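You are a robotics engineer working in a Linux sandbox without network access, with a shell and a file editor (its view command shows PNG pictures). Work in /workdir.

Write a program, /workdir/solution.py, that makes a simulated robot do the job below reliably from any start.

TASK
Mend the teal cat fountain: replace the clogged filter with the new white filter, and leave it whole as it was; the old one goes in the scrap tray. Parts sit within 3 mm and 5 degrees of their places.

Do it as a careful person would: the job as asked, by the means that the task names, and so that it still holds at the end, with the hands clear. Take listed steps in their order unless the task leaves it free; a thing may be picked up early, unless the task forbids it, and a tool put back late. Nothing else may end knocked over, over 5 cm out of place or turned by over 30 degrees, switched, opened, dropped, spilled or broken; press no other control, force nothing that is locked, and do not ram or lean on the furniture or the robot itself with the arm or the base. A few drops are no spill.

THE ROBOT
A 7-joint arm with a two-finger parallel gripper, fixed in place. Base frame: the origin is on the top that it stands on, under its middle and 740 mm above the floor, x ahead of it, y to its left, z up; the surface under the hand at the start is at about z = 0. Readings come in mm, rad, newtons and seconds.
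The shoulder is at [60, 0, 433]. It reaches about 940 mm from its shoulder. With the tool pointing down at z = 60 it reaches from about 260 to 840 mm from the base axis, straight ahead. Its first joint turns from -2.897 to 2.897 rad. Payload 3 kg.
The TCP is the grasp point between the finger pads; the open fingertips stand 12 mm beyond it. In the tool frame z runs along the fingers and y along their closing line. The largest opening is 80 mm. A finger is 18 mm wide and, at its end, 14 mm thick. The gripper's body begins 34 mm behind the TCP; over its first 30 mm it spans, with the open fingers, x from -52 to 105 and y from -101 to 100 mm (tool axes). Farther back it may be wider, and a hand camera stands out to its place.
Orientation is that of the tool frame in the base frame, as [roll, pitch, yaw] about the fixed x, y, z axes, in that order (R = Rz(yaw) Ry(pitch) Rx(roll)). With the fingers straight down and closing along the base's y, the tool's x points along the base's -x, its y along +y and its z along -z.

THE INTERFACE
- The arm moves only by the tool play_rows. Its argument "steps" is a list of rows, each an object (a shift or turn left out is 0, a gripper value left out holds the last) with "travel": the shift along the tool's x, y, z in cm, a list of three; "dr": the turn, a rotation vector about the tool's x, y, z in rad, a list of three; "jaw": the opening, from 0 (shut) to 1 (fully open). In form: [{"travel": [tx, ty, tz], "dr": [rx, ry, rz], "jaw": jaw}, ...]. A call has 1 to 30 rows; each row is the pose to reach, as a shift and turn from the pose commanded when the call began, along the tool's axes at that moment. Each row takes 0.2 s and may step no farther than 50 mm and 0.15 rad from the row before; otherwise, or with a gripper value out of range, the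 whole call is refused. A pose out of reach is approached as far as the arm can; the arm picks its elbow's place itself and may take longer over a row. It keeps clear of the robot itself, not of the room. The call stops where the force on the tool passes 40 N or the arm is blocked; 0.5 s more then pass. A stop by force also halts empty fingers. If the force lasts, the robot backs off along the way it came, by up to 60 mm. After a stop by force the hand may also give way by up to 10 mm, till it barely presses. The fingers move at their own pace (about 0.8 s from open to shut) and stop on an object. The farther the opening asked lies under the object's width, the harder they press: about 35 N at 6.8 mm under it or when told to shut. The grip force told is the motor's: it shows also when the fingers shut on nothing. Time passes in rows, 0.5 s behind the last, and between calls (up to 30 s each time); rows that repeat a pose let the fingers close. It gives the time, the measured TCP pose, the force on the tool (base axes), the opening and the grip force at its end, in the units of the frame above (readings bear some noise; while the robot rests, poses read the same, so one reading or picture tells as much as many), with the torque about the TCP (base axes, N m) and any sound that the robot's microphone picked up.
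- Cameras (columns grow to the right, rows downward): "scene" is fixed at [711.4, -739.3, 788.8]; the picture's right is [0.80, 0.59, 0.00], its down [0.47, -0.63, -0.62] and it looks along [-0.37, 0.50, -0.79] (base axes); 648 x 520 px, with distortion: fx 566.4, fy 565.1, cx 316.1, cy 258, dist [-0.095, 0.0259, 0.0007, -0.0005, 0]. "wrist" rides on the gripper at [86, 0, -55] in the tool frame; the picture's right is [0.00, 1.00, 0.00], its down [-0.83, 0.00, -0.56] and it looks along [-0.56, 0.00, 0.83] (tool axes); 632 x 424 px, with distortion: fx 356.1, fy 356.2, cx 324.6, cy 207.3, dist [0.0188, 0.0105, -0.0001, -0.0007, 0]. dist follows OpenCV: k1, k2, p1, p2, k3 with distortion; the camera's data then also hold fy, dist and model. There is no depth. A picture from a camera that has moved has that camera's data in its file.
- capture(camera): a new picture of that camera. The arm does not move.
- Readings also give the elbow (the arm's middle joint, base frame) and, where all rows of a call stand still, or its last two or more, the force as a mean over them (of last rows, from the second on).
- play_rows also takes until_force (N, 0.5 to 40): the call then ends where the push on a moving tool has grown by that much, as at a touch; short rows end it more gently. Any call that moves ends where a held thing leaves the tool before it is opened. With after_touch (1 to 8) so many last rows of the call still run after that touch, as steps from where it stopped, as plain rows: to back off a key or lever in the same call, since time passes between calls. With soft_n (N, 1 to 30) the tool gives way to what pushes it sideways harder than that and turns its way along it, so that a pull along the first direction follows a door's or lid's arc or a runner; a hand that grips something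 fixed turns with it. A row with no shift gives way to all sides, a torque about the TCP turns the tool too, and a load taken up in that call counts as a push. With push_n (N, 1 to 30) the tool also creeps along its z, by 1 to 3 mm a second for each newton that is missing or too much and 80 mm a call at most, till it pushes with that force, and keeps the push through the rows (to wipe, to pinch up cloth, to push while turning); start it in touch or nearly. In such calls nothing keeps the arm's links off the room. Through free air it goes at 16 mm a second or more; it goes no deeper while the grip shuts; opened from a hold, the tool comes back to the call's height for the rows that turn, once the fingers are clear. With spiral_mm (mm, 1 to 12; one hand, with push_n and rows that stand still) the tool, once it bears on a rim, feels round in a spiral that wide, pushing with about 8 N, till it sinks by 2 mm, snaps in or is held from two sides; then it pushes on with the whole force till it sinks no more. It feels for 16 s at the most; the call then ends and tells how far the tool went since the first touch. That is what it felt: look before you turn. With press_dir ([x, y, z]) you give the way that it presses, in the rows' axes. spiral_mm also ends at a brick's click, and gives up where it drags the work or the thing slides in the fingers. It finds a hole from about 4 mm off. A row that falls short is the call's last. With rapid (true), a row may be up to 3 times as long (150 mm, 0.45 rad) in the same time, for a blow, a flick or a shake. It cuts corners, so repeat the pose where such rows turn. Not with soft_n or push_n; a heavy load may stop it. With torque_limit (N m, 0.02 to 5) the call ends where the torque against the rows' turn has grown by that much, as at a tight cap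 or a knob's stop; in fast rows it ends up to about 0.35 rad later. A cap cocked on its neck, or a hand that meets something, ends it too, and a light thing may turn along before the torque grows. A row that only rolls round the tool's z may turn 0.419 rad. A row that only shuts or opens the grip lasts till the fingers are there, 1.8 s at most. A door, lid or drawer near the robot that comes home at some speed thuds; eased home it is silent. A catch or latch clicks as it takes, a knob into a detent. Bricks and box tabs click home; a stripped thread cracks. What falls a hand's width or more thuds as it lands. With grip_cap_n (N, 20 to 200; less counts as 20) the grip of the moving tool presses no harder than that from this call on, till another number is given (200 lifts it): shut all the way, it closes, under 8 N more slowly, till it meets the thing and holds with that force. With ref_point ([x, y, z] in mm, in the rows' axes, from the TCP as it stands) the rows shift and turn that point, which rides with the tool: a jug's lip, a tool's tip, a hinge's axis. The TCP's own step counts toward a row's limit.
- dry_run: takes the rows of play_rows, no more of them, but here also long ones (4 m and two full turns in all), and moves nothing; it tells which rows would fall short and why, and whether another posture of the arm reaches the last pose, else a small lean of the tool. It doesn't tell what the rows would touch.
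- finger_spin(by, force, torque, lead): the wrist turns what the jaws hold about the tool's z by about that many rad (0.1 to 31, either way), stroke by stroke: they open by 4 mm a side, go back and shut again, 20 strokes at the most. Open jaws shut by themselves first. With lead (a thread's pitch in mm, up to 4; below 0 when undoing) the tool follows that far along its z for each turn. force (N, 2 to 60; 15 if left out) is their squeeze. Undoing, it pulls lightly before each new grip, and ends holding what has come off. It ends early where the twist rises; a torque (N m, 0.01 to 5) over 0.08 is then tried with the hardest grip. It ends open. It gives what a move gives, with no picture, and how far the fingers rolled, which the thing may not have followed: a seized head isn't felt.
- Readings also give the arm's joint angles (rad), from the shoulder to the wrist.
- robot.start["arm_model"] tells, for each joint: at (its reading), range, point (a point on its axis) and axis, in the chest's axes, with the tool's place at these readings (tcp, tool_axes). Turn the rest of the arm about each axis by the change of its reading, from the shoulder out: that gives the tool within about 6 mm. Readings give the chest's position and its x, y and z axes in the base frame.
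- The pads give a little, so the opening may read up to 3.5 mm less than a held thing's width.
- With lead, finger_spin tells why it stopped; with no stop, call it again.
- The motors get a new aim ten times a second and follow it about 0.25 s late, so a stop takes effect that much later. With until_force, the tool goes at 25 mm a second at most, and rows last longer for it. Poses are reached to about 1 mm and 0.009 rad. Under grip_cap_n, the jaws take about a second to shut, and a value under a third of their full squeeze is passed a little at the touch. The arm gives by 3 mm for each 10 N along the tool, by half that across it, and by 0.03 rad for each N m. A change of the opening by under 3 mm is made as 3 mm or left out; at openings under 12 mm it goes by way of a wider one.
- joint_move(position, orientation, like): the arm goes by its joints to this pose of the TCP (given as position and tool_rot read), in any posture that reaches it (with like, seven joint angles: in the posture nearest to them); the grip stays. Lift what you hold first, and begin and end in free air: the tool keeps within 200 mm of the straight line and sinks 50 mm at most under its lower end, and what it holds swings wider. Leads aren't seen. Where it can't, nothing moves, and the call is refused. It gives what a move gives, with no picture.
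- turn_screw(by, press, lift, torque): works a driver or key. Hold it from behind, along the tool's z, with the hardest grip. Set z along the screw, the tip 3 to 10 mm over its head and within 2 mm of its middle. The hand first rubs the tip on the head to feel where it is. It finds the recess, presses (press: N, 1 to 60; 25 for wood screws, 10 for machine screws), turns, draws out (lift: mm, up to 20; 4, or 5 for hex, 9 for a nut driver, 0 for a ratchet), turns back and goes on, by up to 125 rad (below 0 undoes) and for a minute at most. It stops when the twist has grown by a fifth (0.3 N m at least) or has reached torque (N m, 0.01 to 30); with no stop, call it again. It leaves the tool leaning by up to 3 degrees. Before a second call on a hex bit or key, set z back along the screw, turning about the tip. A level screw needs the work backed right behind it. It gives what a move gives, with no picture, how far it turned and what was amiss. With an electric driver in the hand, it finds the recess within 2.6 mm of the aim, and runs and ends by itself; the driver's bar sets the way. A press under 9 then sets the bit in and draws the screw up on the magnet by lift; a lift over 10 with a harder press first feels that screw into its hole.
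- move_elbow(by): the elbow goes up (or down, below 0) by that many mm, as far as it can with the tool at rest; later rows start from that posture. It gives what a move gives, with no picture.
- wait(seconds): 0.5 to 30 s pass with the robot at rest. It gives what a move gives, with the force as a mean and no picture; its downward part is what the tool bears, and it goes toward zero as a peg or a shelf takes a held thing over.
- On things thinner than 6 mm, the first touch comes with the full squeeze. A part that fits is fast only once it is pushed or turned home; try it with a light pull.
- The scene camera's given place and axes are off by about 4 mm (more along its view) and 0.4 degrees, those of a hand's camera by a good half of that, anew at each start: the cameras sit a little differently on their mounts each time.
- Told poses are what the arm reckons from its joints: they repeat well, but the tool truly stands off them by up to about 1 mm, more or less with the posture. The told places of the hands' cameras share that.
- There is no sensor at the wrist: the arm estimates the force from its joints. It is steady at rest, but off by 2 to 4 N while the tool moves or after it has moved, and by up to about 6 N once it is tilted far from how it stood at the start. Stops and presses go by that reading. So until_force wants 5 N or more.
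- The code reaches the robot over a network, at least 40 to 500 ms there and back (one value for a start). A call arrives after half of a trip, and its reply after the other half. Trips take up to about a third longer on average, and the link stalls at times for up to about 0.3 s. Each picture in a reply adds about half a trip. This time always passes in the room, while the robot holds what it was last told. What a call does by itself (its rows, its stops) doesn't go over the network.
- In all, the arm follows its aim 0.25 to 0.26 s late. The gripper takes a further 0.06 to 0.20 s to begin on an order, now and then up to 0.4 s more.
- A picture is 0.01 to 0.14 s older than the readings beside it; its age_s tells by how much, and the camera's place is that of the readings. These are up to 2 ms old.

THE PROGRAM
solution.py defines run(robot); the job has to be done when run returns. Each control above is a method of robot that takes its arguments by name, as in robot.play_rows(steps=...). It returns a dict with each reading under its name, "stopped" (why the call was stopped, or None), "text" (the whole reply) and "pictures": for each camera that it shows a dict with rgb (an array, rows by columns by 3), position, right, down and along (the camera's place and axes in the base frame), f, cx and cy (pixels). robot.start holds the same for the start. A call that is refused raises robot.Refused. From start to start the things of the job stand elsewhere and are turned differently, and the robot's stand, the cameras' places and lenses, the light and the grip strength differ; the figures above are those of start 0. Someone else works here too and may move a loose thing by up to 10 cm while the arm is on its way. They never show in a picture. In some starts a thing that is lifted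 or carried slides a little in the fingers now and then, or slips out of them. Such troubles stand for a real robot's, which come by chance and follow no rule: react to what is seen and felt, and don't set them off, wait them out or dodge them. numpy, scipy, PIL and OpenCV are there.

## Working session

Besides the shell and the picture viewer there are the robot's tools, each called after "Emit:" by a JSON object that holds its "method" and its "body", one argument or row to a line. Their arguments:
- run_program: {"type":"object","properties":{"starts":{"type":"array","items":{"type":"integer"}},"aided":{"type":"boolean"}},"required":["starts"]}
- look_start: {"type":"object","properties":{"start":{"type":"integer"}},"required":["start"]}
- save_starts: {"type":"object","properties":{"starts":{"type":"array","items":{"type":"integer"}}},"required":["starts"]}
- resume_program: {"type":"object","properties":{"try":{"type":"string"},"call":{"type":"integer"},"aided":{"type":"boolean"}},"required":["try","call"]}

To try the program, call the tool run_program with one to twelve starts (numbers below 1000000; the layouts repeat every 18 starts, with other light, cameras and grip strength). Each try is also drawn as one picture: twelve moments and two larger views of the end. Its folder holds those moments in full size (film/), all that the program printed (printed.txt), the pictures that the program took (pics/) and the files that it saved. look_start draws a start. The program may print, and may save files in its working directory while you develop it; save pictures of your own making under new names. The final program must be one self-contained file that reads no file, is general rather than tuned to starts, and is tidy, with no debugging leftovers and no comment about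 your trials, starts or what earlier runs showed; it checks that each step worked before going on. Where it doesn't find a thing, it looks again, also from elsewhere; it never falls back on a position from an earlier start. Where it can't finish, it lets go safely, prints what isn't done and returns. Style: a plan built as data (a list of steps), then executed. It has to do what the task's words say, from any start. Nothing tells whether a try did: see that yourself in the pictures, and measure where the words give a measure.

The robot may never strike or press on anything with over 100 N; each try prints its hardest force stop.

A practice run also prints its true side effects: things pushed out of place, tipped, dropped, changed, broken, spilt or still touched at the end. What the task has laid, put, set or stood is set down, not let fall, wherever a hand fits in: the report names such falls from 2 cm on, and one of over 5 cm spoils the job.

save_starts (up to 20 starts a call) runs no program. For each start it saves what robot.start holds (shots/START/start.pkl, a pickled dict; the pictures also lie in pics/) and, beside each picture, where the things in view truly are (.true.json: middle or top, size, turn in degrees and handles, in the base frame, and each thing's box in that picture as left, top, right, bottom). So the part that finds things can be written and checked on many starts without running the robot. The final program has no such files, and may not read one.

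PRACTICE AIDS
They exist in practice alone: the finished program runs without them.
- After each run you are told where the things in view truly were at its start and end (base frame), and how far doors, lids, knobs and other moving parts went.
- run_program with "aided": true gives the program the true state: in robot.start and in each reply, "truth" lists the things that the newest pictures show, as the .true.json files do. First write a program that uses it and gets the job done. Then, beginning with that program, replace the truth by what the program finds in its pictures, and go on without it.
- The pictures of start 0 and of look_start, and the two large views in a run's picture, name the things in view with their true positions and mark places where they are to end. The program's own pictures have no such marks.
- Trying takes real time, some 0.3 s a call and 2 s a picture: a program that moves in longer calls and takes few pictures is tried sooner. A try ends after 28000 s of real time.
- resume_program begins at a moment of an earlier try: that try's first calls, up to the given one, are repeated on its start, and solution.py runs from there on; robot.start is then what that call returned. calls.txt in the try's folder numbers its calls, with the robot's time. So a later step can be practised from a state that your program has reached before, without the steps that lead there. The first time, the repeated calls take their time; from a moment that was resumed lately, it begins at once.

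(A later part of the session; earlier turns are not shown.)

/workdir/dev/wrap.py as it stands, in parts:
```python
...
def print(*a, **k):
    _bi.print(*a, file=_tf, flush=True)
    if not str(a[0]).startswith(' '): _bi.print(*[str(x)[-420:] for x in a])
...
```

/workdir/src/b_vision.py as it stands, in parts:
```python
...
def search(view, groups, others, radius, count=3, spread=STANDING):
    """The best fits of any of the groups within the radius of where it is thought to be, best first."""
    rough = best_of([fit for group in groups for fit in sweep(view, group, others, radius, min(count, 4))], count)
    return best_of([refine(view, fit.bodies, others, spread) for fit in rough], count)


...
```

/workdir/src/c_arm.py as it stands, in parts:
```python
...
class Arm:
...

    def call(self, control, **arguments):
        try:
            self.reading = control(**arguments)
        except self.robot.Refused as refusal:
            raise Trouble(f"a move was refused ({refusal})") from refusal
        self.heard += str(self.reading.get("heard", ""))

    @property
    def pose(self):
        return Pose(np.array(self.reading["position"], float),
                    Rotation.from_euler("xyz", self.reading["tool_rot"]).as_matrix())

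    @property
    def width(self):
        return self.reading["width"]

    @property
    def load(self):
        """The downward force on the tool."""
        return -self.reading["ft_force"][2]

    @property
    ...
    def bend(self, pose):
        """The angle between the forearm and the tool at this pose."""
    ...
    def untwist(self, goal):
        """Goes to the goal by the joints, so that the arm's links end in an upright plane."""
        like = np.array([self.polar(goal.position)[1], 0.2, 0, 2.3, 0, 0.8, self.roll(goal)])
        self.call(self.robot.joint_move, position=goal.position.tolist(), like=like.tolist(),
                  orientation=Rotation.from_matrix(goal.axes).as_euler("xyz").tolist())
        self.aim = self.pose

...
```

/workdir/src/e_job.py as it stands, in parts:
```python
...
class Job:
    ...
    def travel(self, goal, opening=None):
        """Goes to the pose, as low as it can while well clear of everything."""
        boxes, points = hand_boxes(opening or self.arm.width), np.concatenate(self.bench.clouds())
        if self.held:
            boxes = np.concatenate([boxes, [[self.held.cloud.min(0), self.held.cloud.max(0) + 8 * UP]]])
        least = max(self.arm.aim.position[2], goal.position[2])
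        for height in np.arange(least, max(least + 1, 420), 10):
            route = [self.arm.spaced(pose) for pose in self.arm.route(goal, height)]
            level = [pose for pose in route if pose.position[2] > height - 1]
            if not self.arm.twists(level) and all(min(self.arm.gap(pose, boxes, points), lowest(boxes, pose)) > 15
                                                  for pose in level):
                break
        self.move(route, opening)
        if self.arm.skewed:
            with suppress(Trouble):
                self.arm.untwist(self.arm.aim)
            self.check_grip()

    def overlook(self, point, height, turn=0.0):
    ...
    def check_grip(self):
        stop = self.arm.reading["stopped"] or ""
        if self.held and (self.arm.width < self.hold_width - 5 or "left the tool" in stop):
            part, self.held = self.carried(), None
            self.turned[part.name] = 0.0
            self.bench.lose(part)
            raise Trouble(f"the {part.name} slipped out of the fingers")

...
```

Emit:
{"method": "run_program", "body": {
  "starts": [27,9,0,7,3,15,10,2,13,4,5,6],
  "aided": true
}}

```text
start 27: the program ran to its end; ended at 429 s after 186 calls; force stops 0; side effects: none; picture: runs/034_start27/film.png
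truly, at the start (base frame, mm): cat fountain basin middle [352.0, -1.0, 32.0], turned 31.0 degrees; white filter middle [558.0, 173.0, 16.0], turned 23.0 degrees; drinking dish middle [352.0, -1.0, 85.0], turned 31.0 degrees; pump cover middle [352.0, -1.0, 27.0], turned 31.0 degrees; fountain spout middle [352.0, -1.0, 109.0], turned 31.0 degrees; scrap top [575.0, 24.0, 4.0], turned 120.0 degrees; scrap tray middle [575.0, 24.0, 11.0], turned 120.0 degrees
truly, at the end (base frame, mm): cat fountain basin middle [351.0, -1.0, 32.0], turned 31.0 degrees; drinking dish middle [351.0, -2.0, 85.0], turned 46.0 degrees; pump cover middle [351.0, -1.0, 27.0], turned 31.0 degrees; riser pipe middle [351.0, -1.0, 78.0], turned 31.0 degrees; fountain spout middle [351.0, -1.0, 109.0], turned 31.0 degrees; clogged filter middle [572.0, 24.0, 20.0], turned 31.0 degrees; scrap top [575.0, 24.0, 4.0], turned 120.0 degrees; scrap tray middle [575.0, 24.0, 11.0], turned 120.0 degrees; leaflet middle [509.0, 335.0, 133.0], turned 1.0 degrees
DROP ['take off the dish', 5] [356.3  -2.8 132.8] fountain [352.3  -1.2   0. ]
While trying to take off the dish: the dish slipped out of the fingers.
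The fountain is whole with the white filter in it; the clogged one is in the scrap tray.

start 9: the program ran to its end; ended at 404 s after 185 calls; force stops 0; side effects: none; picture: runs/034_start9/film.png
truly, at the start (base frame, mm): cat fountain basin middle [352.0, -1.0, 32.0], turned 31.0 degrees; white filter middle [558.0, 174.0, 16.0], turned 23.0 degrees; drinking dish middle [352.0, -1.0, 85.0], turned 31.0 degrees; pump cover middle [352.0, -1.0, 27.0], turned 31.0 degrees; fountain spout middle [352.0, -1.0, 109.0], turned 31.0 degrees; scrap top [575.0, 25.0, 4.0], turned 120.0 degrees; leaflet middle [509.0, 336.0, 133.0], turned 1.0 degrees; scrap tray middle [575.0, 25.0, 11.0], turned 120.0 degrees
truly, at the end (base frame, mm): cat fountain basin middle [351.0, -1.0, 32.0], turned 31.0 degrees; drinking dish middle [351.0, -2.0, 85.0], turned 90.0 degrees; pump cover middle [351.0, -1.0, 27.0], turned 31.0 degrees; riser pipe middle [351.0, -1.0, 78.0], turned 32.0 degrees; fountain spout middle [351.0, -1.0, 109.0], turned 31.0 degrees; clogged filter middle [577.0, 27.0, 20.0], turned 31.0 degrees; scrap top [575.0, 25.0, 4.0], turned 120.0 degrees; scrap tray middle [575.0, 25.0, 11.0], turned 120.0 degrees; leaflet middle [509.0, 336.0, 133.0], turned 1.0 degrees
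DROP ['fit the dish', 10] [361.7  -5.8 134.5] fountain [352.5  -1.3   0. ]
While trying to fit the dish: the dish slipped out of the fingers.
The fountain is whole with the white filter in it; the clogged one is in the scrap tray.

start 0: the program ran to its end; ended at 402 s after 183 calls; force stops 0; side effects: none; picture: runs/034_start0/film.png
truly, at the start (base frame, mm): cat fountain basin middle [299.0, -180.0, 32.0], turned -76.0 degrees; white filter middle [458.0, -277.0, 16.0], turned -38.0 degrees; drinking dish middle [299.0, -180.0, 85.0], turned -76.0 degrees; pump cover middle [299.0, -180.0, 27.0], turned -76.0 degrees; fountain spout middle [299.0, -180.0, 109.0], turned -76.0 degrees; scrap top [623.0, -351.0, 4.0], turned 102.0 degrees; scrap tray middle [623.0, -351.0, 11.0], turned 102.0 degrees
truly, at the end (base frame, mm): cat fountain basin middle [299.0, -178.0, 32.0], turned -75.0 degrees; drinking dish middle [299.0, -178.0, 85.0], turned -6.0 degrees; pump cover middle [299.0, -178.0, 27.0], turned -75.0 degrees; riser pipe middle [299.0, -178.0, 78.0], turned -77.0 degrees; fountain spout middle [299.0, -178.0, 109.0], turned -74.0 degrees; clogged filter middle [624.0, -351.0, 20.0], turned -61.0 degrees; scrap top [623.0, -351.0, 4.0], turned 102.0 degrees; leaflet middle [508.0, 45.0, 133.0], turned -35.0 degrees; scrap tray middle [623.0, -351.0, 11.0], turned 102.0 degrees
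DROP ['take off the dish', 12] [ 302.9 -190.6  132.7] fountain [ 299.4 -179.9    0. ]
While trying to take off the dish: the dish slipped out of the fingers.
The fountain is whole with the white filter in it; the clogged one is in the scrap tray.

start 7: the program ran to its end; ended at 446 s after 202 calls; force stops 0; side effects: none; picture: runs/034_start7/film.png
truly, at the start (base frame, mm): cat fountain basin middle [204.0, 650.0, 32.0], turned -132.0 degrees; white filter middle [258.0, 168.0, 16.0], turned -96.0 degrees; drinking dish middle [204.0, 650.0, 85.0], turned -132.0 degrees; pump cover middle [204.0, 650.0, 27.0], turned -132.0 degrees; fountain spout middle [204.0, 650.0, 109.0], turned -132.0 degrees; scrap top [234.0, 422.0, 4.0], turned -162.0 degrees; scrap tray middle [234.0, 422.0, 11.0], turned -162.0 degrees
truly, at the end (base frame, mm): cat fountain basin middle [204.0, 650.0, 32.0], turned -132.0 degrees; drinking dish middle [204.0, 650.0, 85.0], turned -133.0 degrees; pump cover middle [204.0, 650.0, 27.0], turned -132.0 degrees; fountain spout middle [204.0, 650.0, 109.0], turned -133.0 degrees; clogged filter middle [234.0, 421.0, 20.0], turned -132.0 degrees; scrap top [234.0, 422.0, 4.0], turned -162.0 degrees; leaflet middle [481.0, 567.0, 133.0], turned -92.0 degrees; scrap tray middle [234.0, 422.0, 11.0], turned -162.0 degrees
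DROP ['take off the dish', 18] [185.6 653.4 132.4] fountain [204.1 650.1   0. ]
While trying to take off the dish: the dish slipped out of the fingers.
The fountain is whole with the white filter in it; the clogged one is in the scrap tray.

start 3: the program ran to its end; ended at 473 s after 196 calls; force stops 0; side effects: none; picture: runs/034_start3/film.png
truly, at the start (base frame, mm): cat fountain basin middle [143.0, 520.0, 32.0], turned -81.0 degrees; white filter middle [163.0, 297.0, 16.0], turned 177.0 degrees; drinking dish middle [143.0, 520.0, 85.0], turned -81.0 degrees; pump cover middle [143.0, 520.0, 27.0], turned -81.0 degrees; fountain spout middle [143.0, 520.0, 109.0], turned -81.0 degrees; scrap top [361.0, 256.0, 4.0], turned -60.0 degrees; leaflet middle [490.0, 572.0, 133.0], turned -101.0 degrees; scrap tray middle [361.0, 256.0, 11.0], turned -60.0 degrees
truly, at the end (base frame, mm): cat fountain basin middle [143.0, 520.0, 32.0], turned -81.0 degrees; drinking dish middle [143.0, 520.0, 85.0], turned -146.0 degrees; pump cover middle [143.0, 520.0, 27.0], turned -81.0 degrees; fountain spout middle [143.0, 520.0, 109.0], turned -81.0 degrees; clogged filter middle [360.0, 255.0, 20.0], turned -106.0 degrees; scrap top [361.0, 256.0, 4.0], turned -60.0 degrees; leaflet middle [490.0, 572.0, 133.0], turned -101.0 degrees; scrap tray middle [361.0, 256.0, 11.0], turned -60.0 degrees
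DROP ['fit the dish', 24] [126.2 538.  134. ] fountain [143. 520.   0.]
While trying to fit the dish: the dish slipped out of the fingers.
While trying to fit the dish: the hand cannot get at the dish.
The fountain is whole with the white filter in it; the clogged one is in the scrap tray.

start 15: the program ran to its end; ended at 487 s after 203 calls; force stops 0; side effects: none; picture: runs/034_start15/film.png
truly, at the start (base frame, mm): cat fountain basin middle [225.0, 571.0, 32.0], turned -38.0 degrees; white filter middle [67.0, 377.0, 16.0], turned 143.0 degrees; drinking dish middle [225.0, 570.0, 85.0], turned -38.0 degrees; pump cover middle [225.0, 571.0, 27.0], turned -38.0 degrees; fountain spout middle [225.0, 571.0, 109.0], turned -38.0 degrees; scrap top [298.0, 191.0, 4.0], turned 176.0 degrees; leaflet middle [482.0, 516.0, 133.0], turned -92.0 degrees; scrap tray middle [298.0, 191.0, 11.0], turned 176.0 degrees
truly, at the end (base frame, mm): cat fountain basin middle [224.0, 571.0, 32.0], turned -38.0 degrees; drinking dish middle [225.0, 570.0, 85.0], turned -39.0 degrees; pump cover middle [224.0, 571.0, 27.0], turned -38.0 degrees; fountain spout middle [224.0, 571.0, 109.0], turned -38.0 degrees; clogged filter middle [298.0, 191.0, 20.0], turned -53.0 degrees; leaflet middle [482.0, 516.0, 133.0], turned -92.0 degrees; scrap tray middle [298.0, 191.0, 11.0], turned 176.0 degrees
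DROP ['take off the dish', 32] [193.3 576.3 132.8] fountain [224.7 570.9   0. ]
While trying to take off the dish: the dish slipped out of the fingers.
The fountain is whole with the white filter in it; the clogged one is in the scrap tray.

start 10: the program ran to its end; ended at 146 s after 66 calls; force stops 5, the hardest at 45 N; side effects: none; picture: runs/034_start10/film.png
truly, at the start (base frame, mm): cat fountain basin middle [266.0, 347.0, 32.0], turned -4.0 degrees; white filter middle [355.0, 635.0, 16.0], turned -43.0 degrees; drinking dish middle [266.0, 347.0, 85.0], turned -4.0 degrees; pump cover middle [266.0, 347.0, 27.0], turned -4.0 degrees; fountain spout middle [266.0, 347.0, 109.0], turned -4.0 degrees; scrap top [197.0, 765.0, 4.0], turned 26.0 degrees; leaflet middle [-72.0, 536.0, 133.0], turned 42.0 degrees; scrap tray middle [197.0, 765.0, 11.0], turned 26.0 degrees
truly, at the end (base frame, mm): cat fountain basin middle [239.0, 564.0, 32.0], turned -5.0 degrees; white filter middle [355.0, 635.0, 16.0], turned -43.0 degrees; drinking dish middle [48.0, 372.0, 10.0], turned -5.0 degrees; pump cover middle [239.0, 564.0, 27.0], turned -5.0 degrees; riser pipe middle [239.0, 564.0, 77.0], turned -5.0 degrees; fountain spout middle [480.0, 420.0, 12.0], turned -3.0 degrees; scrap top [197.0, 765.0, 4.0], turned 26.0 degrees; scrap tray middle [197.0, 765.0, 11.0], turned 26.0 degrees; leaflet middle [-72.0, 536.0, 133.0], turned 42.0 degrees
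DROP ['take off the dish', 45] [221.6 352.7 162.9] fountain [266.  347.6   0. ]
While trying to take off the dish: the dish slipped out of the fingers.
While trying to take off the riser pipe: the arm did not get there (out of reach).
While trying to take off the riser pipe: the arm did not get there (stopped in row 17: the force on the tool passed its limit at 40 N (the readings are from after the stop); the commanded pose is now the measured one).
While trying to take off the riser pipe: the arm did not get there (stopped in row 4: the force on the tool passed its limit at 41 N (the readings are from after the stop); the commanded pose is now the measured one).
While trying to take off the riser pipe: the arm did not get there (stopped in row 4: the force on the tool passed its limit at 45 N (the readings are from after the stop); the commanded pose is now the measured one).
While trying to take off the riser pipe: the arm did not get there (stopped in row 4: the force on the tool passed its limit at 40 N (the readings are from after the stop); the commanded pose is now the measured one).
Not done: take off the riser pipe; take off the pump cover; put the clogged filter in the scrap tray; fit the white filter; fit the pump cover; fit the riser pipe; fit the dish; fit the spout; take the hand clear.

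start 2: the program ran to its end; ended at 448 s after 171 calls; force stops 0; side effects: none; picture: runs/034_start2/film.png
truly, at the start (base frame, mm): cat fountain basin middle [274.0, 327.0, 32.0], turned 65.0 degrees; white filter middle [426.0, 481.0, 16.0], turned -31.0 degrees; drinking dish middle [275.0, 327.0, 85.0], turned 65.0 degrees; pump cover middle [274.0, 327.0, 27.0], turned 65.0 degrees; fountain spout middle [274.0, 327.0, 109.0], turned 65.0 degrees; scrap top [331.0, 603.0, 4.0], turned 111.0 degrees
truly, at the end (base frame, mm): cat fountain basin middle [274.0, 327.0, 32.0], turned 65.0 degrees; drinking dish middle [274.0, 327.0, 85.0], turned 66.0 degrees; pump cover middle [274.0, 327.0, 27.0], turned 65.0 degrees; fountain spout middle [274.0, 327.0, 109.0], turned 65.0 degrees; clogged filter middle [330.0, 601.0, 20.0], turned 65.0 degrees; scrap top [331.0, 603.0, 4.0], turned 111.0 degrees; scrap tray middle [331.0, 603.0, 11.0], turned 111.0 degrees; leaflet middle [130.0, 705.0, 133.0], turned 50.0 degrees
DROP ['fit the dish', 62] [336.1 331.7 133.9] fountain [274.2 326.1   0. ]
While trying to fit the dish: the dish slipped out of the fingers.
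The fountain is whole with the white filter in it; the clogged one is in the scrap tray.

start 13: the program ran to its end; ended at 325 s after 165 calls; force stops 0; side effects: none; picture: runs/034_start13/film.png
truly, at the start (base frame, mm): cat fountain basin middle [293.0, 363.0, 32.0], turned 18.0 degrees; white filter middle [487.0, 453.0, 16.0], turned -154.0 degrees; drinking dish middle [293.0, 363.0, 85.0], turned 18.0 degrees; pump cover middle [293.0, 363.0, 27.0], turned 18.0 degrees; fountain spout middle [293.0, 363.0, 109.0], turned 18.0 degrees; scrap top [393.0, 659.0, 4.0], turned 69.0 degrees; leaflet middle [49.0, 531.0, 133.0], turned 31.0 degrees; scrap tray middle [393.0, 659.0, 11.0], turned 69.0 degrees
truly, at the end (base frame, mm): cat fountain basin middle [293.0, 363.0, 32.0], turned 18.0 degrees; drinking dish middle [293.0, 363.0, 85.0], turned 17.0 degrees; pump cover middle [293.0, 363.0, 27.0], turned 18.0 degrees; fountain spout middle [293.0, 363.0, 109.0], turned 19.0 degrees; clogged filter middle [390.0, 658.0, 20.0], turned -27.0 degrees; scrap top [393.0, 659.0, 4.0], turned 69.0 degrees; leaflet middle [49.0, 531.0, 133.0], turned 31.0 degrees; scrap tray middle [393.0, 659.0, 11.0], turned 69.0 degrees
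DROP ['take off the dish', 100] [341.4 274.8 132.1] fountain [293.5 363.    0. ]
While trying to take off the dish: the dish slipped out of the fingers.
The fountain is whole with the white filter in it; the clogged one is in the scrap tray.

start 4: the program ran to its end; ended at 533 s after 204 calls; force stops 0; side effects: none; picture: runs/034_start4/film.png
truly, at the start (base frame, mm): cat fountain basin middle [237.0, 351.0, 32.0], turned 45.0 degrees; white filter middle [355.0, 477.0, 16.0], turned 14.0 degrees; drinking dish middle [237.0, 351.0, 85.0], turned 45.0 degrees; pump cover middle [237.0, 351.0, 27.0], turned 45.0 degrees; fountain spout middle [237.0, 351.0, 109.0], turned 45.0 degrees; scrap top [483.0, 594.0, 4.0], turned 26.0 degrees; leaflet middle [61.0, 505.0, 133.0], turned 48.0 degrees
truly, at the end (base frame, mm): cat fountain basin middle [237.0, 351.0, 32.0], turned 45.0 degrees; drinking dish middle [237.0, 350.0, 85.0], turned 44.0 degrees; pump cover middle [237.0, 351.0, 27.0], turned 44.0 degrees; fountain spout middle [237.0, 351.0, 109.0], turned 14.0 degrees; clogged filter middle [485.0, 593.0, 20.0], turned 60.0 degrees; scrap top [483.0, 594.0, 4.0], turned 26.0 degrees; leaflet middle [61.0, 505.0, 133.0], turned 48.0 degrees; scrap tray middle [483.0, 594.0, 11.0], turned 26.0 degrees
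DROP ['take off the spout', 8] [243.8 347.7 134.2] fountain [236.7 351.7   0. ]
While trying to take off the spout: the spout slipped out of the fingers.
The fountain is whole with the white filter in it; the clogged one is in the scrap tray.

start 5: the program ran to its end; ended at 514 s after 222 calls; force stops 0; side effects: none; picture: runs/034_start5/film.png
truly, at the start (base frame, mm): cat fountain basin middle [423.0, 129.0, 32.0], turned -3.0 degrees; white filter middle [631.0, 78.0, 16.0], turned -102.0 degrees; drinking dish middle [423.0, 129.0, 85.0], turned -3.0 degrees; pump cover middle [423.0, 129.0, 27.0], turned -3.0 degrees; riser pipe middle [423.0, 129.0, 78.0], turned -3.0 degrees; fountain spout middle [423.0, 129.0, 109.0], turned -3.0 degrees; scrap top [776.0, 119.0, 4.0], turned 26.0 degrees; leaflet middle [426.0, 373.0, 133.0], turned 2.0 degrees; scrap tray middle [776.0, 119.0, 11.0], turned 26.0 degrees
truly, at the end (base frame, mm): cat fountain basin middle [422.0, 129.0, 32.0], turned -3.0 degrees; drinking dish middle [422.0, 129.0, 85.0], turned -4.0 degrees; pump cover middle [422.0, 129.0, 27.0], turned -3.0 degrees; fountain spout middle [422.0, 129.0, 109.0], turned -110.0 degrees; clogged filter middle [775.0, 119.0, 20.0], turned 56.0 degrees; scrap top [776.0, 119.0, 4.0], turned 26.0 degrees; leaflet middle [426.0, 373.0, 133.0], turned 2.0 degrees; scrap tray middle [776.0, 119.0, 11.0], turned 26.0 degrees
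DROP ['fit the spout', 25] [431.3 105.  133.7] fountain [422.6 128.9   0. ]
While trying to fit the spout: the spout slipped out of the fingers.
The fountain is whole with the white filter in it; the clogged one is in the scrap tray.

start 6: the program ran to its end; ended at 501 s after 217 calls; force stops 0; side effects: none; picture: runs/034_start6/film.png
truly, at the start (base frame, mm): cat fountain basin middle [285.0, 325.0, 32.0], turned 42.0 degrees; white filter middle [545.0, 631.0, 16.0], turned -123.0 degrees; drinking dish middle [285.0, 325.0, 85.0], turned 42.0 degrees; pump cover middle [285.0, 325.0, 27.0], turned 42.0 degrees; fountain spout middle [285.0, 325.0, 109.0], turned 42.0 degrees; scrap top [408.0, 720.0, 4.0], turned 62.0 degrees; leaflet middle [80.0, 559.0, 133.0], turned 29.0 degrees
truly, at the end (base frame, mm): cat fountain basin middle [285.0, 325.0, 32.0], turned 42.0 degrees; drinking dish middle [285.0, 325.0, 85.0], turned 42.0 degrees; pump cover middle [285.0, 325.0, 27.0], turned 42.0 degrees; fountain spout middle [285.0, 325.0, 109.0], turned -66.0 degrees; clogged filter middle [404.0, 703.0, 20.0], turned 87.0 degrees; scrap top [408.0, 720.0, 4.0], turned 62.0 degrees; leaflet middle [80.0, 559.0, 133.0], turned 29.0 degrees
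DROP ['take off the spout', 70] [323.  384.9 134.3] fountain [285.  324.8   0. ]
While trying to take off the spout: the spout slipped out of the fingers.
The fountain is whole with the white filter in it; the clogged one is in the scrap tray.
```

```bash
cd /workdir && cut -c1-260 runs/034_start10/trace.txt | sed -n '/STEP take off the dish/,$p' | grep -v 'search n.*\[\]' | head -90
```

```text
 STEP take off the dish
    plan_grip dish [265.8 347.7  74.8] tilt 0.0 head 0 {'height': 16.0, 'back': 0.0, 'slant': 0.0, 'yaw': 1.06, 'lean': 0.0} 0.1s
  #22 t61  n14  p [265.4, 347.5, 140.4] rot [-3.14, 0.0, -2.08] q [ 1.5  0.3 -0.3  2.7  0.5  0.2 -0.4] F [-1.9 -1.9  1.2] w 56.8  
  #23 pic wrist
    search n1 r20 basin [266.  347.6   0.1] tilt 0.0 head 30 col 0.12 [0.77, 0.56, 0.39] 0.4s
    search n1 r6 dish [266.  347.6  74.9] tilt 0.1 head 68 col 0.81 [0.8, 0.8, 0.47] 0.1s
  #24 t65  n11 {'until_force': 6} p [265.9, 347.7, 90.6] rot [-3.14, 0.0, -2.08] q [ 1.3  0.5 -0.1  2.6  0.6  0.1 -0.5] F [-0.6 -1.7  0.5] w 56.8  
  #25 t66  n2  p [265.8, 347.6, 90.6] rot [-3.14, 0.0, -2.08] q [ 1.3  0.5 -0.1  2.6  0.6  0.1 -0.5] F [-0.7 -1.9  0.6] w 35.8  
  #26 t68  n2  p [265.8, 347.6, 90.6] rot [-3.14, 0.0, -2.08] q [ 1.3  0.5 -0.1  2.6  0.6  0.1 -0.5] F [-0.7 -1.5  0.4] w 33.1  
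  #27 t69  n2  p [265.8, 347.6, 90.6] rot [-3.14, 0.0, -2.08] q [ 1.3  0.5 -0.1  2.6  0.6  0.1 -0.5] F [-0.5 -1.7  0.2] w 33.0  
  #28 t72  n6  p [265.8, 348.1, 98.3] rot [-3.14, 0.0, -2.08] q [ 1.3  0.5 -0.1  2.6  0.6  0.1 -0.5] F [-1.2 -1.9  1.1] w 33.0  
    free_spot (array([ 47.9, 372. ,   0. ]), np.float64(0.0)) 0.0s
  #29 t74  n7  p [221.5, 352.6, 178.6] rot [-3.14, 0.0, -2.08] q [ 1.7  0.2 -0.5  2.7  0.3  0.3 -0.1] F [-1.   0.2  0.4] w 33.0  
DROP ['take off the dish', 45] [221.6 352.7 162.9] fountain [266.  347.6   0. ]
  #30 t75  n2  p [221.5, 352.6, 178.4] rot [-3.14, 0.0, -2.08] q [ 1.7  0.2 -0.5  2.7  0.3  0.3 -0.1] F [-0.7  0.   1.3] w 45.0  
  #31 t76  n3  p [221.5, 352.5, 178.3] rot [-3.14, 0.0, -2.08] q [ 1.7  0.2 -0.5  2.7  0.3  0.3 -0.1] F [-0.9  0.1  1.2] w 45.0  
  #32 t78  n2  p [221.5, 352.5, 178.3] rot [-3.14, 0.0, -2.08] q [ 1.7  0.2 -0.5  2.7  0.3  0.3 -0.1] F [-0.7  0.   1.1] w 0.0  
While trying to take off the dish: the dish slipped out of the fingers.
  #33 t80  n5  p [221.4, 353.2, 230.4] rot [3.14, 0.0, -2.0] q [ 1.8 -0.1 -0.7  2.8 -0.1  0.4  0.1] F [0.8 0.6 0.2] w 80.0  
  #34 pic wrist
    search n1 r276 dish [307.8 411.2   0.3] tilt 5.5 head 77 col 0.13 [0.2, 0.15, 0.13] 1.0s
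    search n10 r6 dish [263.5 345.7  89.9] tilt 4.4 head 47 col 0.64 [0.18, 0.16, 0.16] 0.4s
    search n1 r90 dish [321.  408.8   6.7] tilt 6.9 head 68 col 0.24 [0.14, 0.1, 0.08] 0.2s
    search n1 r90 dish [181.6 363.9  26.8] tilt 2.2 head -110 col 0.92 [0.33, 0.28, 0.21] 0.3s
    search n1 r90 dish [186.9 357.6  45.1] tilt 5.1 head -150 col 0.93 [0.34, 0.25, 0.24] 0.4s
    search n1 r90 dish [181.8 354.1  63.4] tilt 0.2 head 126 col 0.93 [0.7, 0.32, 0.21] 0.4s
    plan_grip dish [181.8 354.1  63.4] tilt 0.2 head 126 {'height': 16.0, 'back': 0.0, 'slant': 0.0, 'yaw': 0.27, 'lean': 0.0} 0.1s
  #35 t87  n16  p [181.8, 354.0, 128.8] rot [-3.14, 0.0, -2.87] q [ 1.6  0.3 -0.2  2.7  0.6  0.1  0.6] F [-0.9 -1.5  0.4] w 57.0  
  #36 t88 joint_move n0  p [181.6, 354.0, 129.0] rot [-3.14, 0.0, -2.87] q [ 1.6  0.3 -0.2  2.7  0.6  0.1  0.6] F [-0.8 -1.8  0.3] w 57.0  
  #37 pic wrist
    search n2 r20 dish [182.2 353.8  63.2] tilt 0.0 head 19 col 0.85 [0.84, 0.84, 0.84] 0.3s
  #38 t92  n11 {'until_force': 6} p [182.1, 353.7, 79.2] rot [-3.14, 0.0, -2.87] q [ 1.4  0.5  0.   2.7  0.7 -0.   0.5] F [-0.9  0.5  1.6] w 57.0  
  #39 t94  n2  p [182.1, 353.6, 79.3] rot [-3.14, 0.0, -2.87] q [ 1.4  0.5  0.   2.7  0.7 -0.   0.5] F [-0.9  0.6  1.6] w 36.0  
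  #40 t95  n2  p [181.9, 353.6, 79.2] rot [-3.14, 0.0, -2.87] q [ 1.4  0.5  0.   2.7  0.7 -0.   0.5] F [-1.2  0.5  2. ] w 33.6  
  #41 t97  n2  p [182.0, 353.6, 79.2] rot [-3.14, 0.0, -2.87] q [ 1.4  0.5  0.   2.7  0.7 -0.   0.5] F [-1.4  0.2  1.9] w 33.3  
  #42 t99  n6  p [182.8, 353.9, 87.8] rot [-3.14, 0.0, -2.87] q [ 1.4  0.5 -0.   2.7  0.6  0.   0.5] F [-0.6 -2.6  0.7] w 33.3  
    free_spot (array([ 47.9, 372. ,   0. ]), np.float64(0.0)) 0.0s
  #43 t102  n15  p [47.5, 371.7, 41.7] rot [-3.14, 0.0, -2.87] q [ 1.6  0.6  0.1  2.6  0.6 -0.1  0.8] F [ 0.1 -1.8  0.3] w 33.3  
  #44 pic wrist
    measure_held HELD dish [ 0.1  0.7 16.2] lean 0.1 agree 0.80 1.4s
  #45 t108  n12 {'until_force': 6} p [48.1, 371.6, 16.3] rot [-3.14, 0.0, -2.87] q [ 1.6  0.7  0.1  2.6  0.6 -0.2  0.8] F [ 0.2 -0.4 -0.5] w 33.3 stopped in row 12: touch 
    lower short -0.1 0.0s
  #46 t109  n2  p [48.2, 371.6, 16.3] rot [-3.14, 0.0, -2.87] q [ 1.6  0.7  0.1  2.6  0.6 -0.2  0.8] F [-0.1 -0.7 -0.1] w 47.4  
  #47 t111  n3  p [48.0, 372.0, 66.0] rot [3.14, 0.0, -2.87] q [ 1.7  0.5  0.1  2.6  0.6 -0.1  0.9] F [-0.8 -2.   0.9] w 47.4  
  #48 pic wrist
    search n2 r20 dish [ 48.  371.9   0.5] tilt 0.0 head -31 col 0.84 [0.86, 0.86, 0.86] 0.3s
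 STEP take off the riser pipe
    plan_grip riser pipe [266.  347.6  46.9] tilt 0.0 head 0 {'height': 42.0, 'back': 0.0, 'slant': 0.0, 'yaw': 1.06, 'lean': 0.0} 0.1s
  #49 t116  n19  p [266.7, 347.8, 138.9] rot [3.13, 0.0, -2.09] q [ 1.5  0.3 -0.3  2.7  0.6  0.2 -0.4] F [ 1.2 -1.9 -0.5] w 37.3  
  #50 pic wrist
    search n1 r20 basin [265.7 347.6   0.1] tilt 0.0 head -53 col 0.62 [0.68, 0.67, 0.52] 0.4s
    search n1 r6 riser pipe [265.8 347.7  46.6] tilt 0.1 head 33 col 0.96 [0.7, 0.7, 0.53] 0.1s
  #51 t120  n11 {'until_force': 6} p [266.1, 347.5, 88.0] rot [3.14, 0.0, -2.09] q [ 1.3  0.5 -0.1  2.6  0.7  0.1 -0.6] F [-0.1  0.1 -0.9] w 37.3  
  #52 t122  n2  p [265.8, 347.7, 88.0] rot [3.14, -0.0, -2.09] q [ 1.3  0.5 -0.1  2.6  0.7  0.1 -0.6] F [-0.3 -1.3 -0.2] w 16.3  
  #53 t123  n2  p [266.1, 347.6, 88.0] rot [3.14, -0.0, -2.09] q [ 1.3  0.5 -0.1  2.6  0.7  0.1 -0.6] F [-0.4 -1.6 -0.2] w 13.4  
  #54 t124  n2  p [266.1, 347.6, 88.0] rot [3.14, -0.0, -2.09] q [ 1.3  0.5 -0.1  2.6  0.7  0.1 -0.6] F [-0.5 -1.3 -0.1] w 13.1  
  #55 t126  n6  p [265.9, 348.2, 91.9] rot [3.14, -0.0, -2.09] q [ 1.3  0.5 -0.1  2.6  0.7  0.1 -0.5] F [ -1.1  -0.6 -13.8] w 13.1  
  #56 t128  n2  p [265.6, 346.7, 101.2] rot [3.14, 0.0, -2.08] q [ 1.3  0.5 -0.2  2.6  0.7  0.1 -0.5] F [  0.9  -0.8 -12.7] w 13.1  
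While trying to take off the riser pipe: the arm did not get there (out of reach).
    free_spot (array([239.9, 564. ,   0. ]), np.float64(0.0)) 0.0s
  #57 t132  n17  p [241.1, 564.7, 87.2] rot [3.14, 0.0, -2.08] q [ 1.6  0.8 -0.3  2.   0.5  0.5 -0.1] F [ -0.6  -0.6 -13.1] w 13.1 stopped in row 17: the force on the tool passed its limit at 40 N (the readings are from after the stop); the commanded pose is n
While trying to take off the riser pipe: the arm did not get there (stopped in row 17: the force on the tool passed its limit at 40 N (the readings are from after the stop); the commanded pose is now the measured one).
    free_spot (array([239.9, 564. ,   0. ]), np.float64(0.0)) 0.0s
  #58 t134  n4  p [239.8, 565.0, 86.9] rot [3.14, 0.01, -2.08] q [ 1.6  0.8 -0.3  2.   0.5  0.5 -0.1] F [ -0.3  -2.9 -10.4] w 13.1 stopped in row 4: the force on the tool passed its limit at 41 N (the readings are from after the stop); the commanded pose is no
While trying to take off the riser pipe: the arm did not get there (stopped in row 4: the force on the tool passed its limit at 41 N (the readings are from after the stop); the commanded pose is now the measured one).
    free_spot (array([239.9, 564. ,   0. ]), np.float64(0.0)) 0.0s
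  #59 t135  n4  p [239.5, 563.1, 88.0] rot [3.14, 0.01, -2.08] q [ 1.6  0.8 -0.3  2.   0.5  0.5 -0.1] F [ -2.1  -2.9 -11.2] w 13.1 stopped in row 4: the force on the tool passed its limit at 45 N (the readings are from after the stop); the commanded pose is no
While trying to take off the riser pipe: the arm did not get there (stopped in row 4: the force on the tool passed its limit at 45 N (the readings are from after the stop); the commanded pose is now the measured one).
    free_spot (array([239.9, 564. ,   0. ]), np.float64(0.0)) 0.0s
  #60 t137  n4  p [240.3, 565.1, 86.6] rot [-3.14, 0.0, -2.09] q [ 1.6  0.8 -0.3  2.   0.5  0.5 -0.1] F [-2.2 -3.3 -9.4] w 13.1 stopped in row 4: the force on the tool passed its limit at 40 N (the readings are from after the stop); the commanded pose is now t
While trying to take off the riser pipe: the arm did not get there (stopped in row 4: the force on the tool passed its limit at 40 N (the readings are from after the stop); the commanded pose is now the measured one).
    free_spot (array([239.9, 564. ,   0. ]), np.float64(0.0)) 0.0s
  #61 t138  n4  p [239.9, 564.7, 86.5] rot [3.14, 0.01, -2.09] q [ 1.6  0.8 -0.3  2.   0.5  0.5 -0.1] F [-0.4 -1.1 -8.8] w 13.1 stopped in row 4: the force on the tool passed its limit at 45 N (the readings are from after the stop); the commanded pose is now t
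  #62 t140  n20 {'until_force': 6} p [239.8, 564.1, 86.5] rot [3.14, 0.01, -2.09] q [ 1.6  0.8 -0.3  2.   0.5  0.5 -0.1] F [-0.8 -1.9 -9.4] w 13.1 stopped in row 3: touch {'stops so far': '5, the hardest at 45 N'}
  #63 t141  n20 {'until_force': 9} p [239.7, 564.1, 86.5] rot [3.14, 0.01, -2.09] q [ 1.6  0.8 -0.3  2.   0.5  0.5 -0.1] F [-1.3 -1.8 -9. ] w 13.1 stopped in row 4: touch {'stops so far': '5, the hardest at 45 N'}
    lower short 45.0 0.0s
  #64 t143  n2  p [240.4, 565.0, 86.5] rot [3.14, 0.01, -2.09] q [ 1.6  0.8 -0.3  2.   0.5  0.5 -0.1] F [-1.5  0.2  1.1] w 27.0  {'stops so far': '5, the hardest at 45 N'}
  #65 t144  n3  p [240.2, 564.4, 136.9] rot [3.14, 0.01, -2.09] q [ 1.6  0.7 -0.3  2.   0.4  0.5 -0.1] F [-1.3 -1.6 -0.6] w 27.0  {'stops so far': '5, the hardest at 45 N'}
  #66 t146  n5  p [240.6, 564.6, 230.0] rot [3.14, 0.01, -2.09] q [ 1.7  0.5 -0.4  2.1  0.3  0.7  0. ] F [-1.5 -1.6  0.8] w 27.0  {'stops so far': '5, the hardest at 45 N'}
Not done: take off the riser pipe; take off the pump cover; put the clogged filter in the scrap tray; fit the white filter; fit the pump cover; fit the riser pipe; fit the dish; fit the spout; take the hand clear.
```

View /workdir/runs/034_start10/film.png

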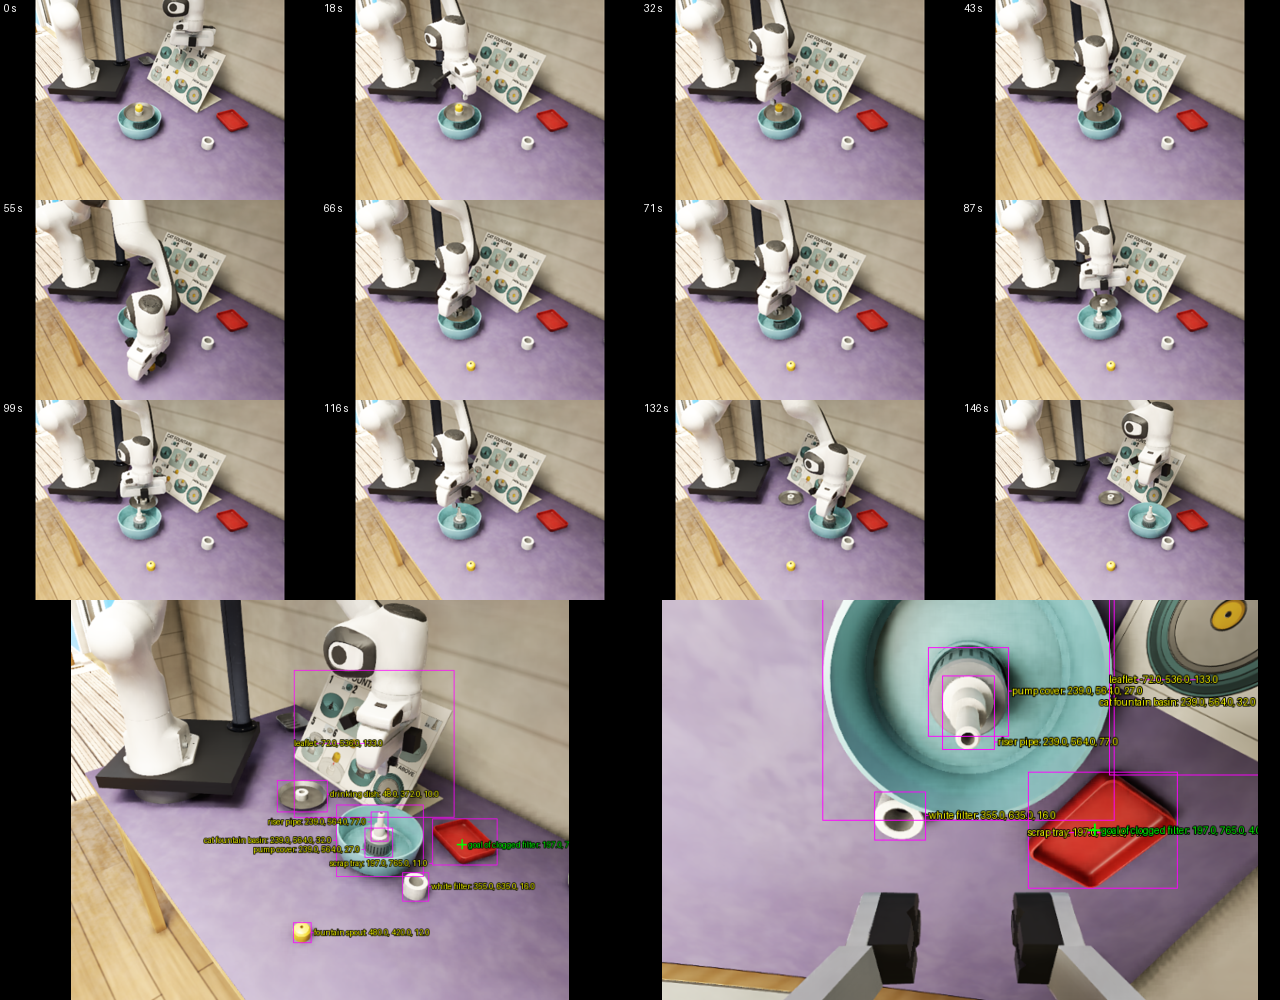

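```bash
cd /workdir && grep -l "does not come off" runs/*/trace.txt; cat > dev/e9.py <<'E'
import glob,pickle,numpy as np,re,collections
S=collections.defaultdict(list)
for r in sorted(glob.glob('/workdir/runs/0[123]*_start*')):
    try: T=open(r+'/trace.txt').read().split('\n')
    except: continue
    step=None
    for i,l in enumerate(T):
        if l.startswith(' STEP'): step=l[6:]; first=True
        if step and step.startswith('take off') and ' n6  p' in l and first and ' n2  p' in T[i-1]:
            F=lambda l:float(re.search(r' F \[([^\]]*)\]',l).group(1).split()[2])
            h=[re.search(r"'heard': '([^']*)'",x) for x in T[i-3:i+2]]
            S[step].append((r.split('/')[-1],round(F(T[i-1])-F(l),1),[x.group(1) if x else '' for x in h])); first=False
for k,v in S.items():
    print(k,len(v),collections.Counter(str(x[2]) for x in v).most_common(6)); print('   ',[x for x in v if x[1]>5])
E
python dev/e9.py; for s in 27 9 0 7 3 15 2 13 4 5 6; do echo == $s; grep -B1 joint_move runs/034_start$s/trace.txt | grep -o ' t[0-9]* .* q \[[^]]*\]' | sed 's/ rot \[[^]]*\]//' | paste - - | cut -c1-200 | head -6; done
```

```text
take off the spout 71 [("['', '', '', 'pop', '']", 65), ("['', 'pop', '', '', '']", 4), ("['', 'pop, pop', 'snap', '', '']", 1), ("['', '', 'pop', '', '']", 1)]
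    []
take off the dish 69 [("['', '', '', '', '']", 69)]
    [('034_start27', 6.2, ['', '', '', '', ''])]
take off the riser pipe 55 [("['', '', '', 'pop', '']", 53), ("['', 'pop', '', '', '']", 1), ("['', '', '', '', '']", 1)]
    [('034_start10', 13.7, ['', '', '', '', ''])]
take off the pump cover 53 [("['', '', '', 'pop', '']", 53)]
    []
== 27
 t36  n20  p [356.3, -1.0, 160.6] q [ 0.8  0.1 -0.7  3.   0.5  0.1 -0.3]	 t39 joint_move n0  p [356.1, -1.0, 160.3] q [-0.7  0.1  0.5  3.  -0.4  0.1  0.2]
 t54  n19  p [503.7, -180.0, 39.9] q [-0.7  0.7  0.2  2.3 -0.7  0.2  0.1]	 t55 joint_move n0  p [503.8, -180.5, 39.7] q [-0.6  0.7  0.1  2.3 -0.6  0.1  0.1]
 t284  n16  p [352.4, -1.9, 115.3] q [ 0.   0.3 -0.2  2.9 -0.6 -0.1 -1.1]	 t286 joint_move n0  p [352.8, -1.9, 115.4] q [-0.1  0.3  0.3  2.9  0.7 -0.1 -2.1]
== 9
 t147  n5  p [352.6, -1.8, 87.3] q [-0.3  0.5  0.5  2.8  1.2 -0.3 -1. ]	 t148 joint_move n0  p [352.6, -1.4, 86.5] q [-0.2  0.5  0.4  2.9  0.9 -0.2 -0.7]
 t231  n7  p [352.9, -1.8, 116.7] q [ 0.   0.3 -0.3  2.9 -0.9 -0.1  0.7]	 t232 joint_move n0  p [352.9, -1.8, 116.8] q [ 0.   0.3 -0.3  2.9 -0.9 -0.1  0.7]
 t268  n20  p [352.4, -2.0, 130.0] q [-0.2  0.2 -0.   2.9 -0.9 -0.   0.7]	 t269 joint_move n0  p [351.6, -1.8, 129.9] q [-0.1  0.2 -0.1  2.9 -0.8 -0.   0.6]
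== 0
 t135  n15  p [298.5, -180.3, 138.8] q [-0.2  0.2 -0.2  2.9  0.9  0.  -0.7]	 t136 joint_move n0  p [298.6, -180.3, 138.7] q [-0.3  0.2 -0.1  2.9  0.8  0.  -0.6]
 t162  n19  p [299.2, -180.2, 86.8] q [-0.8  0.5  0.3  2.8  0.8 -0.2 -0.6]	 t163 joint_move n0  p [299.4, -180.0, 85.8] q [-0.8  0.5  0.3  2.8  0.8 -0.2 -0.6]
 t190  n22  p [299.1, -179.2, 86.9] q [-0.8  0.5  0.3  2.9  0.7 -0.2 -0.6]	 t191 joint_move n0  p [299.1, -179.2, 87.0] q [-0.8  0.5  0.3  2.9  0.7 -0.2 -0.6]
 t259  n11  p [299.6, -179.7, 115.8] q [-0.7  0.3  0.2  2.9  0.6 -0.1 -0.7]	 t262 joint_move n0  p [299.8, -179.7, 115.4] q [-0.6  0.3 -0.2  2.9 -0.8 -0.1  0.3]
 t296  n22  p [299.9, -180.4, 117.1] q [-0.6  0.3 -0.2  2.9 -0.7 -0.1  0.5]	 t299 joint_move n0  p [299.8, -180.8, 117.0] q [-0.6  0.3  0.2  2.9  0.7 -0.1 -0.5]
== 7
 t247  n4  p [256.4, 173.1, 77.7] q [ 0.1  0.6  0.7  2.9  1.1 -0.3 -3. ]	 t249 joint_move n0  p [257.3, 173.2, 77.6] q [ 0.2  0.6  0.6  2.9  0.9 -0.3 -2.8]
 t264  n20  p [70.5, 395.5, 52.6] q [ 1.5  0.6  0.2  2.5  1.  -0.1 -2.1]	 t265 joint_move n0  p [72.5, 395.5, 53.1] q [ 1.4  0.6  0.3  2.6  0.7 -0.1 -1.8]
== 3
 t174  n10  p [145.1, 304.5, 78.0] q [ 1.4  0.5 -0.3  2.8 -0.9 -0.2 -2.6]	 t175 joint_move n0  p [145.1, 304.5, 77.9] q [ 1.4  0.5 -0.3  2.8 -0.9 -0.2 -2.6]
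== 15
== 2
 t52  n18  p [47.9, 395.0, 38.6] q [ 1.5  0.7 -0.1  2.5 -0.7 -0.1  1.2]	 t56 joint_move n0  p [47.9, 395.5, 38.4] q [ 1.7  0.7  0.1  2.5  0.7 -0.1  0.1]
 t100  n15  p [274.5, 327.5, 139.5] q [ 1.4  0.3 -0.3  2.7  0.5  0.2 -0.4]	 t101 joint_move n0  p [274.6, 327.5, 139.4] q [ 1.5  0.3 -0.4  2.7  0.6  0.2 -0.4]
== 13
== 4
 t196  n20  p [432.0, 228.5, 38.9] q [ 0.9  0.7 -0.2  2.4  1.   0.2 -1.4]	 t199 joint_move n0  p [432.5, 228.1, 38.9] q [ 0.3  0.7  0.1  2.4 -0.7  0.1 -0. ]
 t239  n15  p [236.6, 351.8, 139.0] q [ 0.6  0.3  0.3  2.7 -0.6  0.2  0.4]	 t240 joint_move n0  p [236.6, 351.8, 138.9] q [ 0.6  0.3  0.3  2.7 -0.6  0.2  0.4]
 t270  n21  p [236.6, 351.8, 86.9] q [ 0.9  0.5  0.1  2.6 -0.7  0.1  0.5]	 t271 joint_move n0  p [236.6, 351.8, 86.9] q [ 0.9  0.5  0.1  2.6 -0.7  0.1  0.5]
 t289  n20  p [408.7, 132.3, 53.8] q [ 0.3  0.6 -0.1  2.6 -0.8 -0.1 -0.2]	 t292 joint_move n0  p [408.2, 132.2, 53.4] q [ 0.4  0.6  0.1  2.6  0.8 -0.1 -1.4]
 t304  n16  p [237.5, 352.4, 87.5] q [ 1.4  0.5 -0.1  2.6  0.7  0.1 -0.6]	 t306 joint_move n0  p [237.0, 352.4, 87.0] q [ 1.4  0.5 -0.1  2.6  0.7  0.1 -0.6]
 t380  n14  p [236.6, 351.9, 116.1] q [ 1.4  0.4 -0.2  2.7  0.6  0.1 -0.5]	 t381 joint_move n0  p [236.5, 352.1, 116.0] q [ 1.4  0.4 -0.2  2.7  0.6  0.1 -0.5]
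== 5
 t173  n14  p [423.1, 129.9, 115.3] q [-0.1  0.4  0.3  2.7 -0.8  0.1 -1.5]	 t174 joint_move n0  p [423.1, 129.8, 115.2] q [-0.1  0.4  0.2  2.7 -0.7  0.1 -1.6]
 t449  n11  p [504.6, -34.3, 64.9] q [ 0.2  0.6 -0.2  2.4  0.7  0.2  0.3]	 t450 joint_move n0  p [504.6, -34.2, 65.0] q [ 0.1  0.6 -0.1  2.4  0.5  0.1  0.4]
== 6
```

```bash
cd /workdir && python - <<'E'
def sub(f,a,b):
    s=open(f).read(); assert s.count(a)==1,(f,a); open(f,'w').write(s.replace(a,b))
sub('src/e_job.py','''        if self.arm.skewed:
            with suppress(Trouble):
                self.arm.untwist(self.arm.aim)
            self.check_grip()
''','')
sub('src/c_arm.py','''    @property
    def skewed(self):
        """Whether the arm has rolled enough to twist further, with an upright tool in line with the forearm."""
        rolled = np.abs(self.reading["joint angles"])[[2, 4]].sum()
        return rolled > 0.75 and not self.twisted and self.bend(self.aim) < 0.15 and self.aim.axes[2, 2] < -0.99

''','')
E
sed -n '52,58p' runs/034_start10/calls.txt | cut -c1-200; grep -A12 'STEP take off the riser' runs/034_start13/trace.txt | cut -c1-200
cat > solution.py <<'E'
def run(robot):
    def go(dz, turn=0.0, n=1, **kw):
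        r = robot.play_rows(steps=[{"travel": [0, 0, -dz / 10], "dr": [0, 0, turn]}] * n, **kw)
        print(dz, turn, r["position"], r["ft_force"], r["ft_torque"], r["width"], r.get("heard", ""), r["stopped"] or "")
        return r
    print(robot.start["position"], robot.start["ft_force"])
    for k in range(10):
        go(1, n=2)
    for k in range(5):
        go(-2)
    for k in range(4):
        go(2)
    go(0, 0.14, 3); go(0, -0.14, 3)
    for k in range(4):
        go(-2)
E
```

```text
52 121.5 s play_rows
53 123.1 s play_rows
54 124.5 s play_rows
55 126.5 s play_rows
56 127.8 s play_rows
57 131.8 s play_rows
58 133.5 s play_rows
 STEP take off the riser pipe
    plan_grip riser pipe [293.5 363.   46.9] tilt 0.0 head 0 {'height': 42.0, 'back': 0.0, 'slant': 0.0, 'yaw': 0.99, 'lean': 0.0} 0.1s
  #49 t103  n22  p [292.9, 363.4, 158.3] rot [-3.14, 0.0, -2.15] q [ 0.7  0.3  0.2  2.6 -0.2  0.3  0.2] F [0.4 0.1 1.6] w 37.6  
  #50 t104  n2  p [293.8, 363.2, 139.0] rot [-3.14, 0.0, -2.15] q [ 0.8  0.3  0.2  2.6 -0.3  0.2  0.2] F [1.1 1.  0.5] w 37.6  
  #51 pic wrist
    search n1 r20 basin [293.1 363.1   0.1] tilt 0.0 head 98 col 0.66 [0.66, 0.66, 0.59] 0.4s
    search n1 r6 riser pipe [293.1 363.2  47. ] tilt 0.0 head -143 col 0.95 [0.67, 0.67, 0.55] 0.1s
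  #52 t107  n11 {'until_force': 6} p [293.1, 363.4, 89.2] rot [-3.14, 0.0, -2.15] q [ 0.8  0.5  0.1  2.5 -0.4  0.1  0.3] F [ 1.3 -0.3  1.1] w 37.6  
  #53 t108  n2  p [293.2, 363.4, 89.2] rot [-3.14, 0.0, -2.15] q [ 0.8  0.5  0.1  2.5 -0.4  0.1  0.3] F [ 1.4 -0.2  1.1] w 16.5  
  #54 t110  n2  p [293.0, 363.5, 89.2] rot [-3.14, 0.0, -2.15] q [ 0.8  0.5  0.1  2.5 -0.4  0.1  0.3] F [ 1.  -0.2  1.1] w 13.3  
  #55 t110  n2  p [293.0, 363.5, 89.2] rot [-3.14, 0.0, -2.15] q [ 0.8  0.5  0.1  2.5 -0.4  0.1  0.3] F [ 0.9 -0.2  1.1] w 13.3  
  #56 t112  n6  p [293.2, 363.6, 96.8] rot [-3.14, 0.0, -2.15] q [ 0.8  0.5  0.1  2.5 -0.4  0.1  0.3] F [-0.5  1.2 -0.4] w 13.3  {'heard': 'pop'}
    free_spot (array([624., 396.,   0.]), np.float64(0.0)) 0.0s
```

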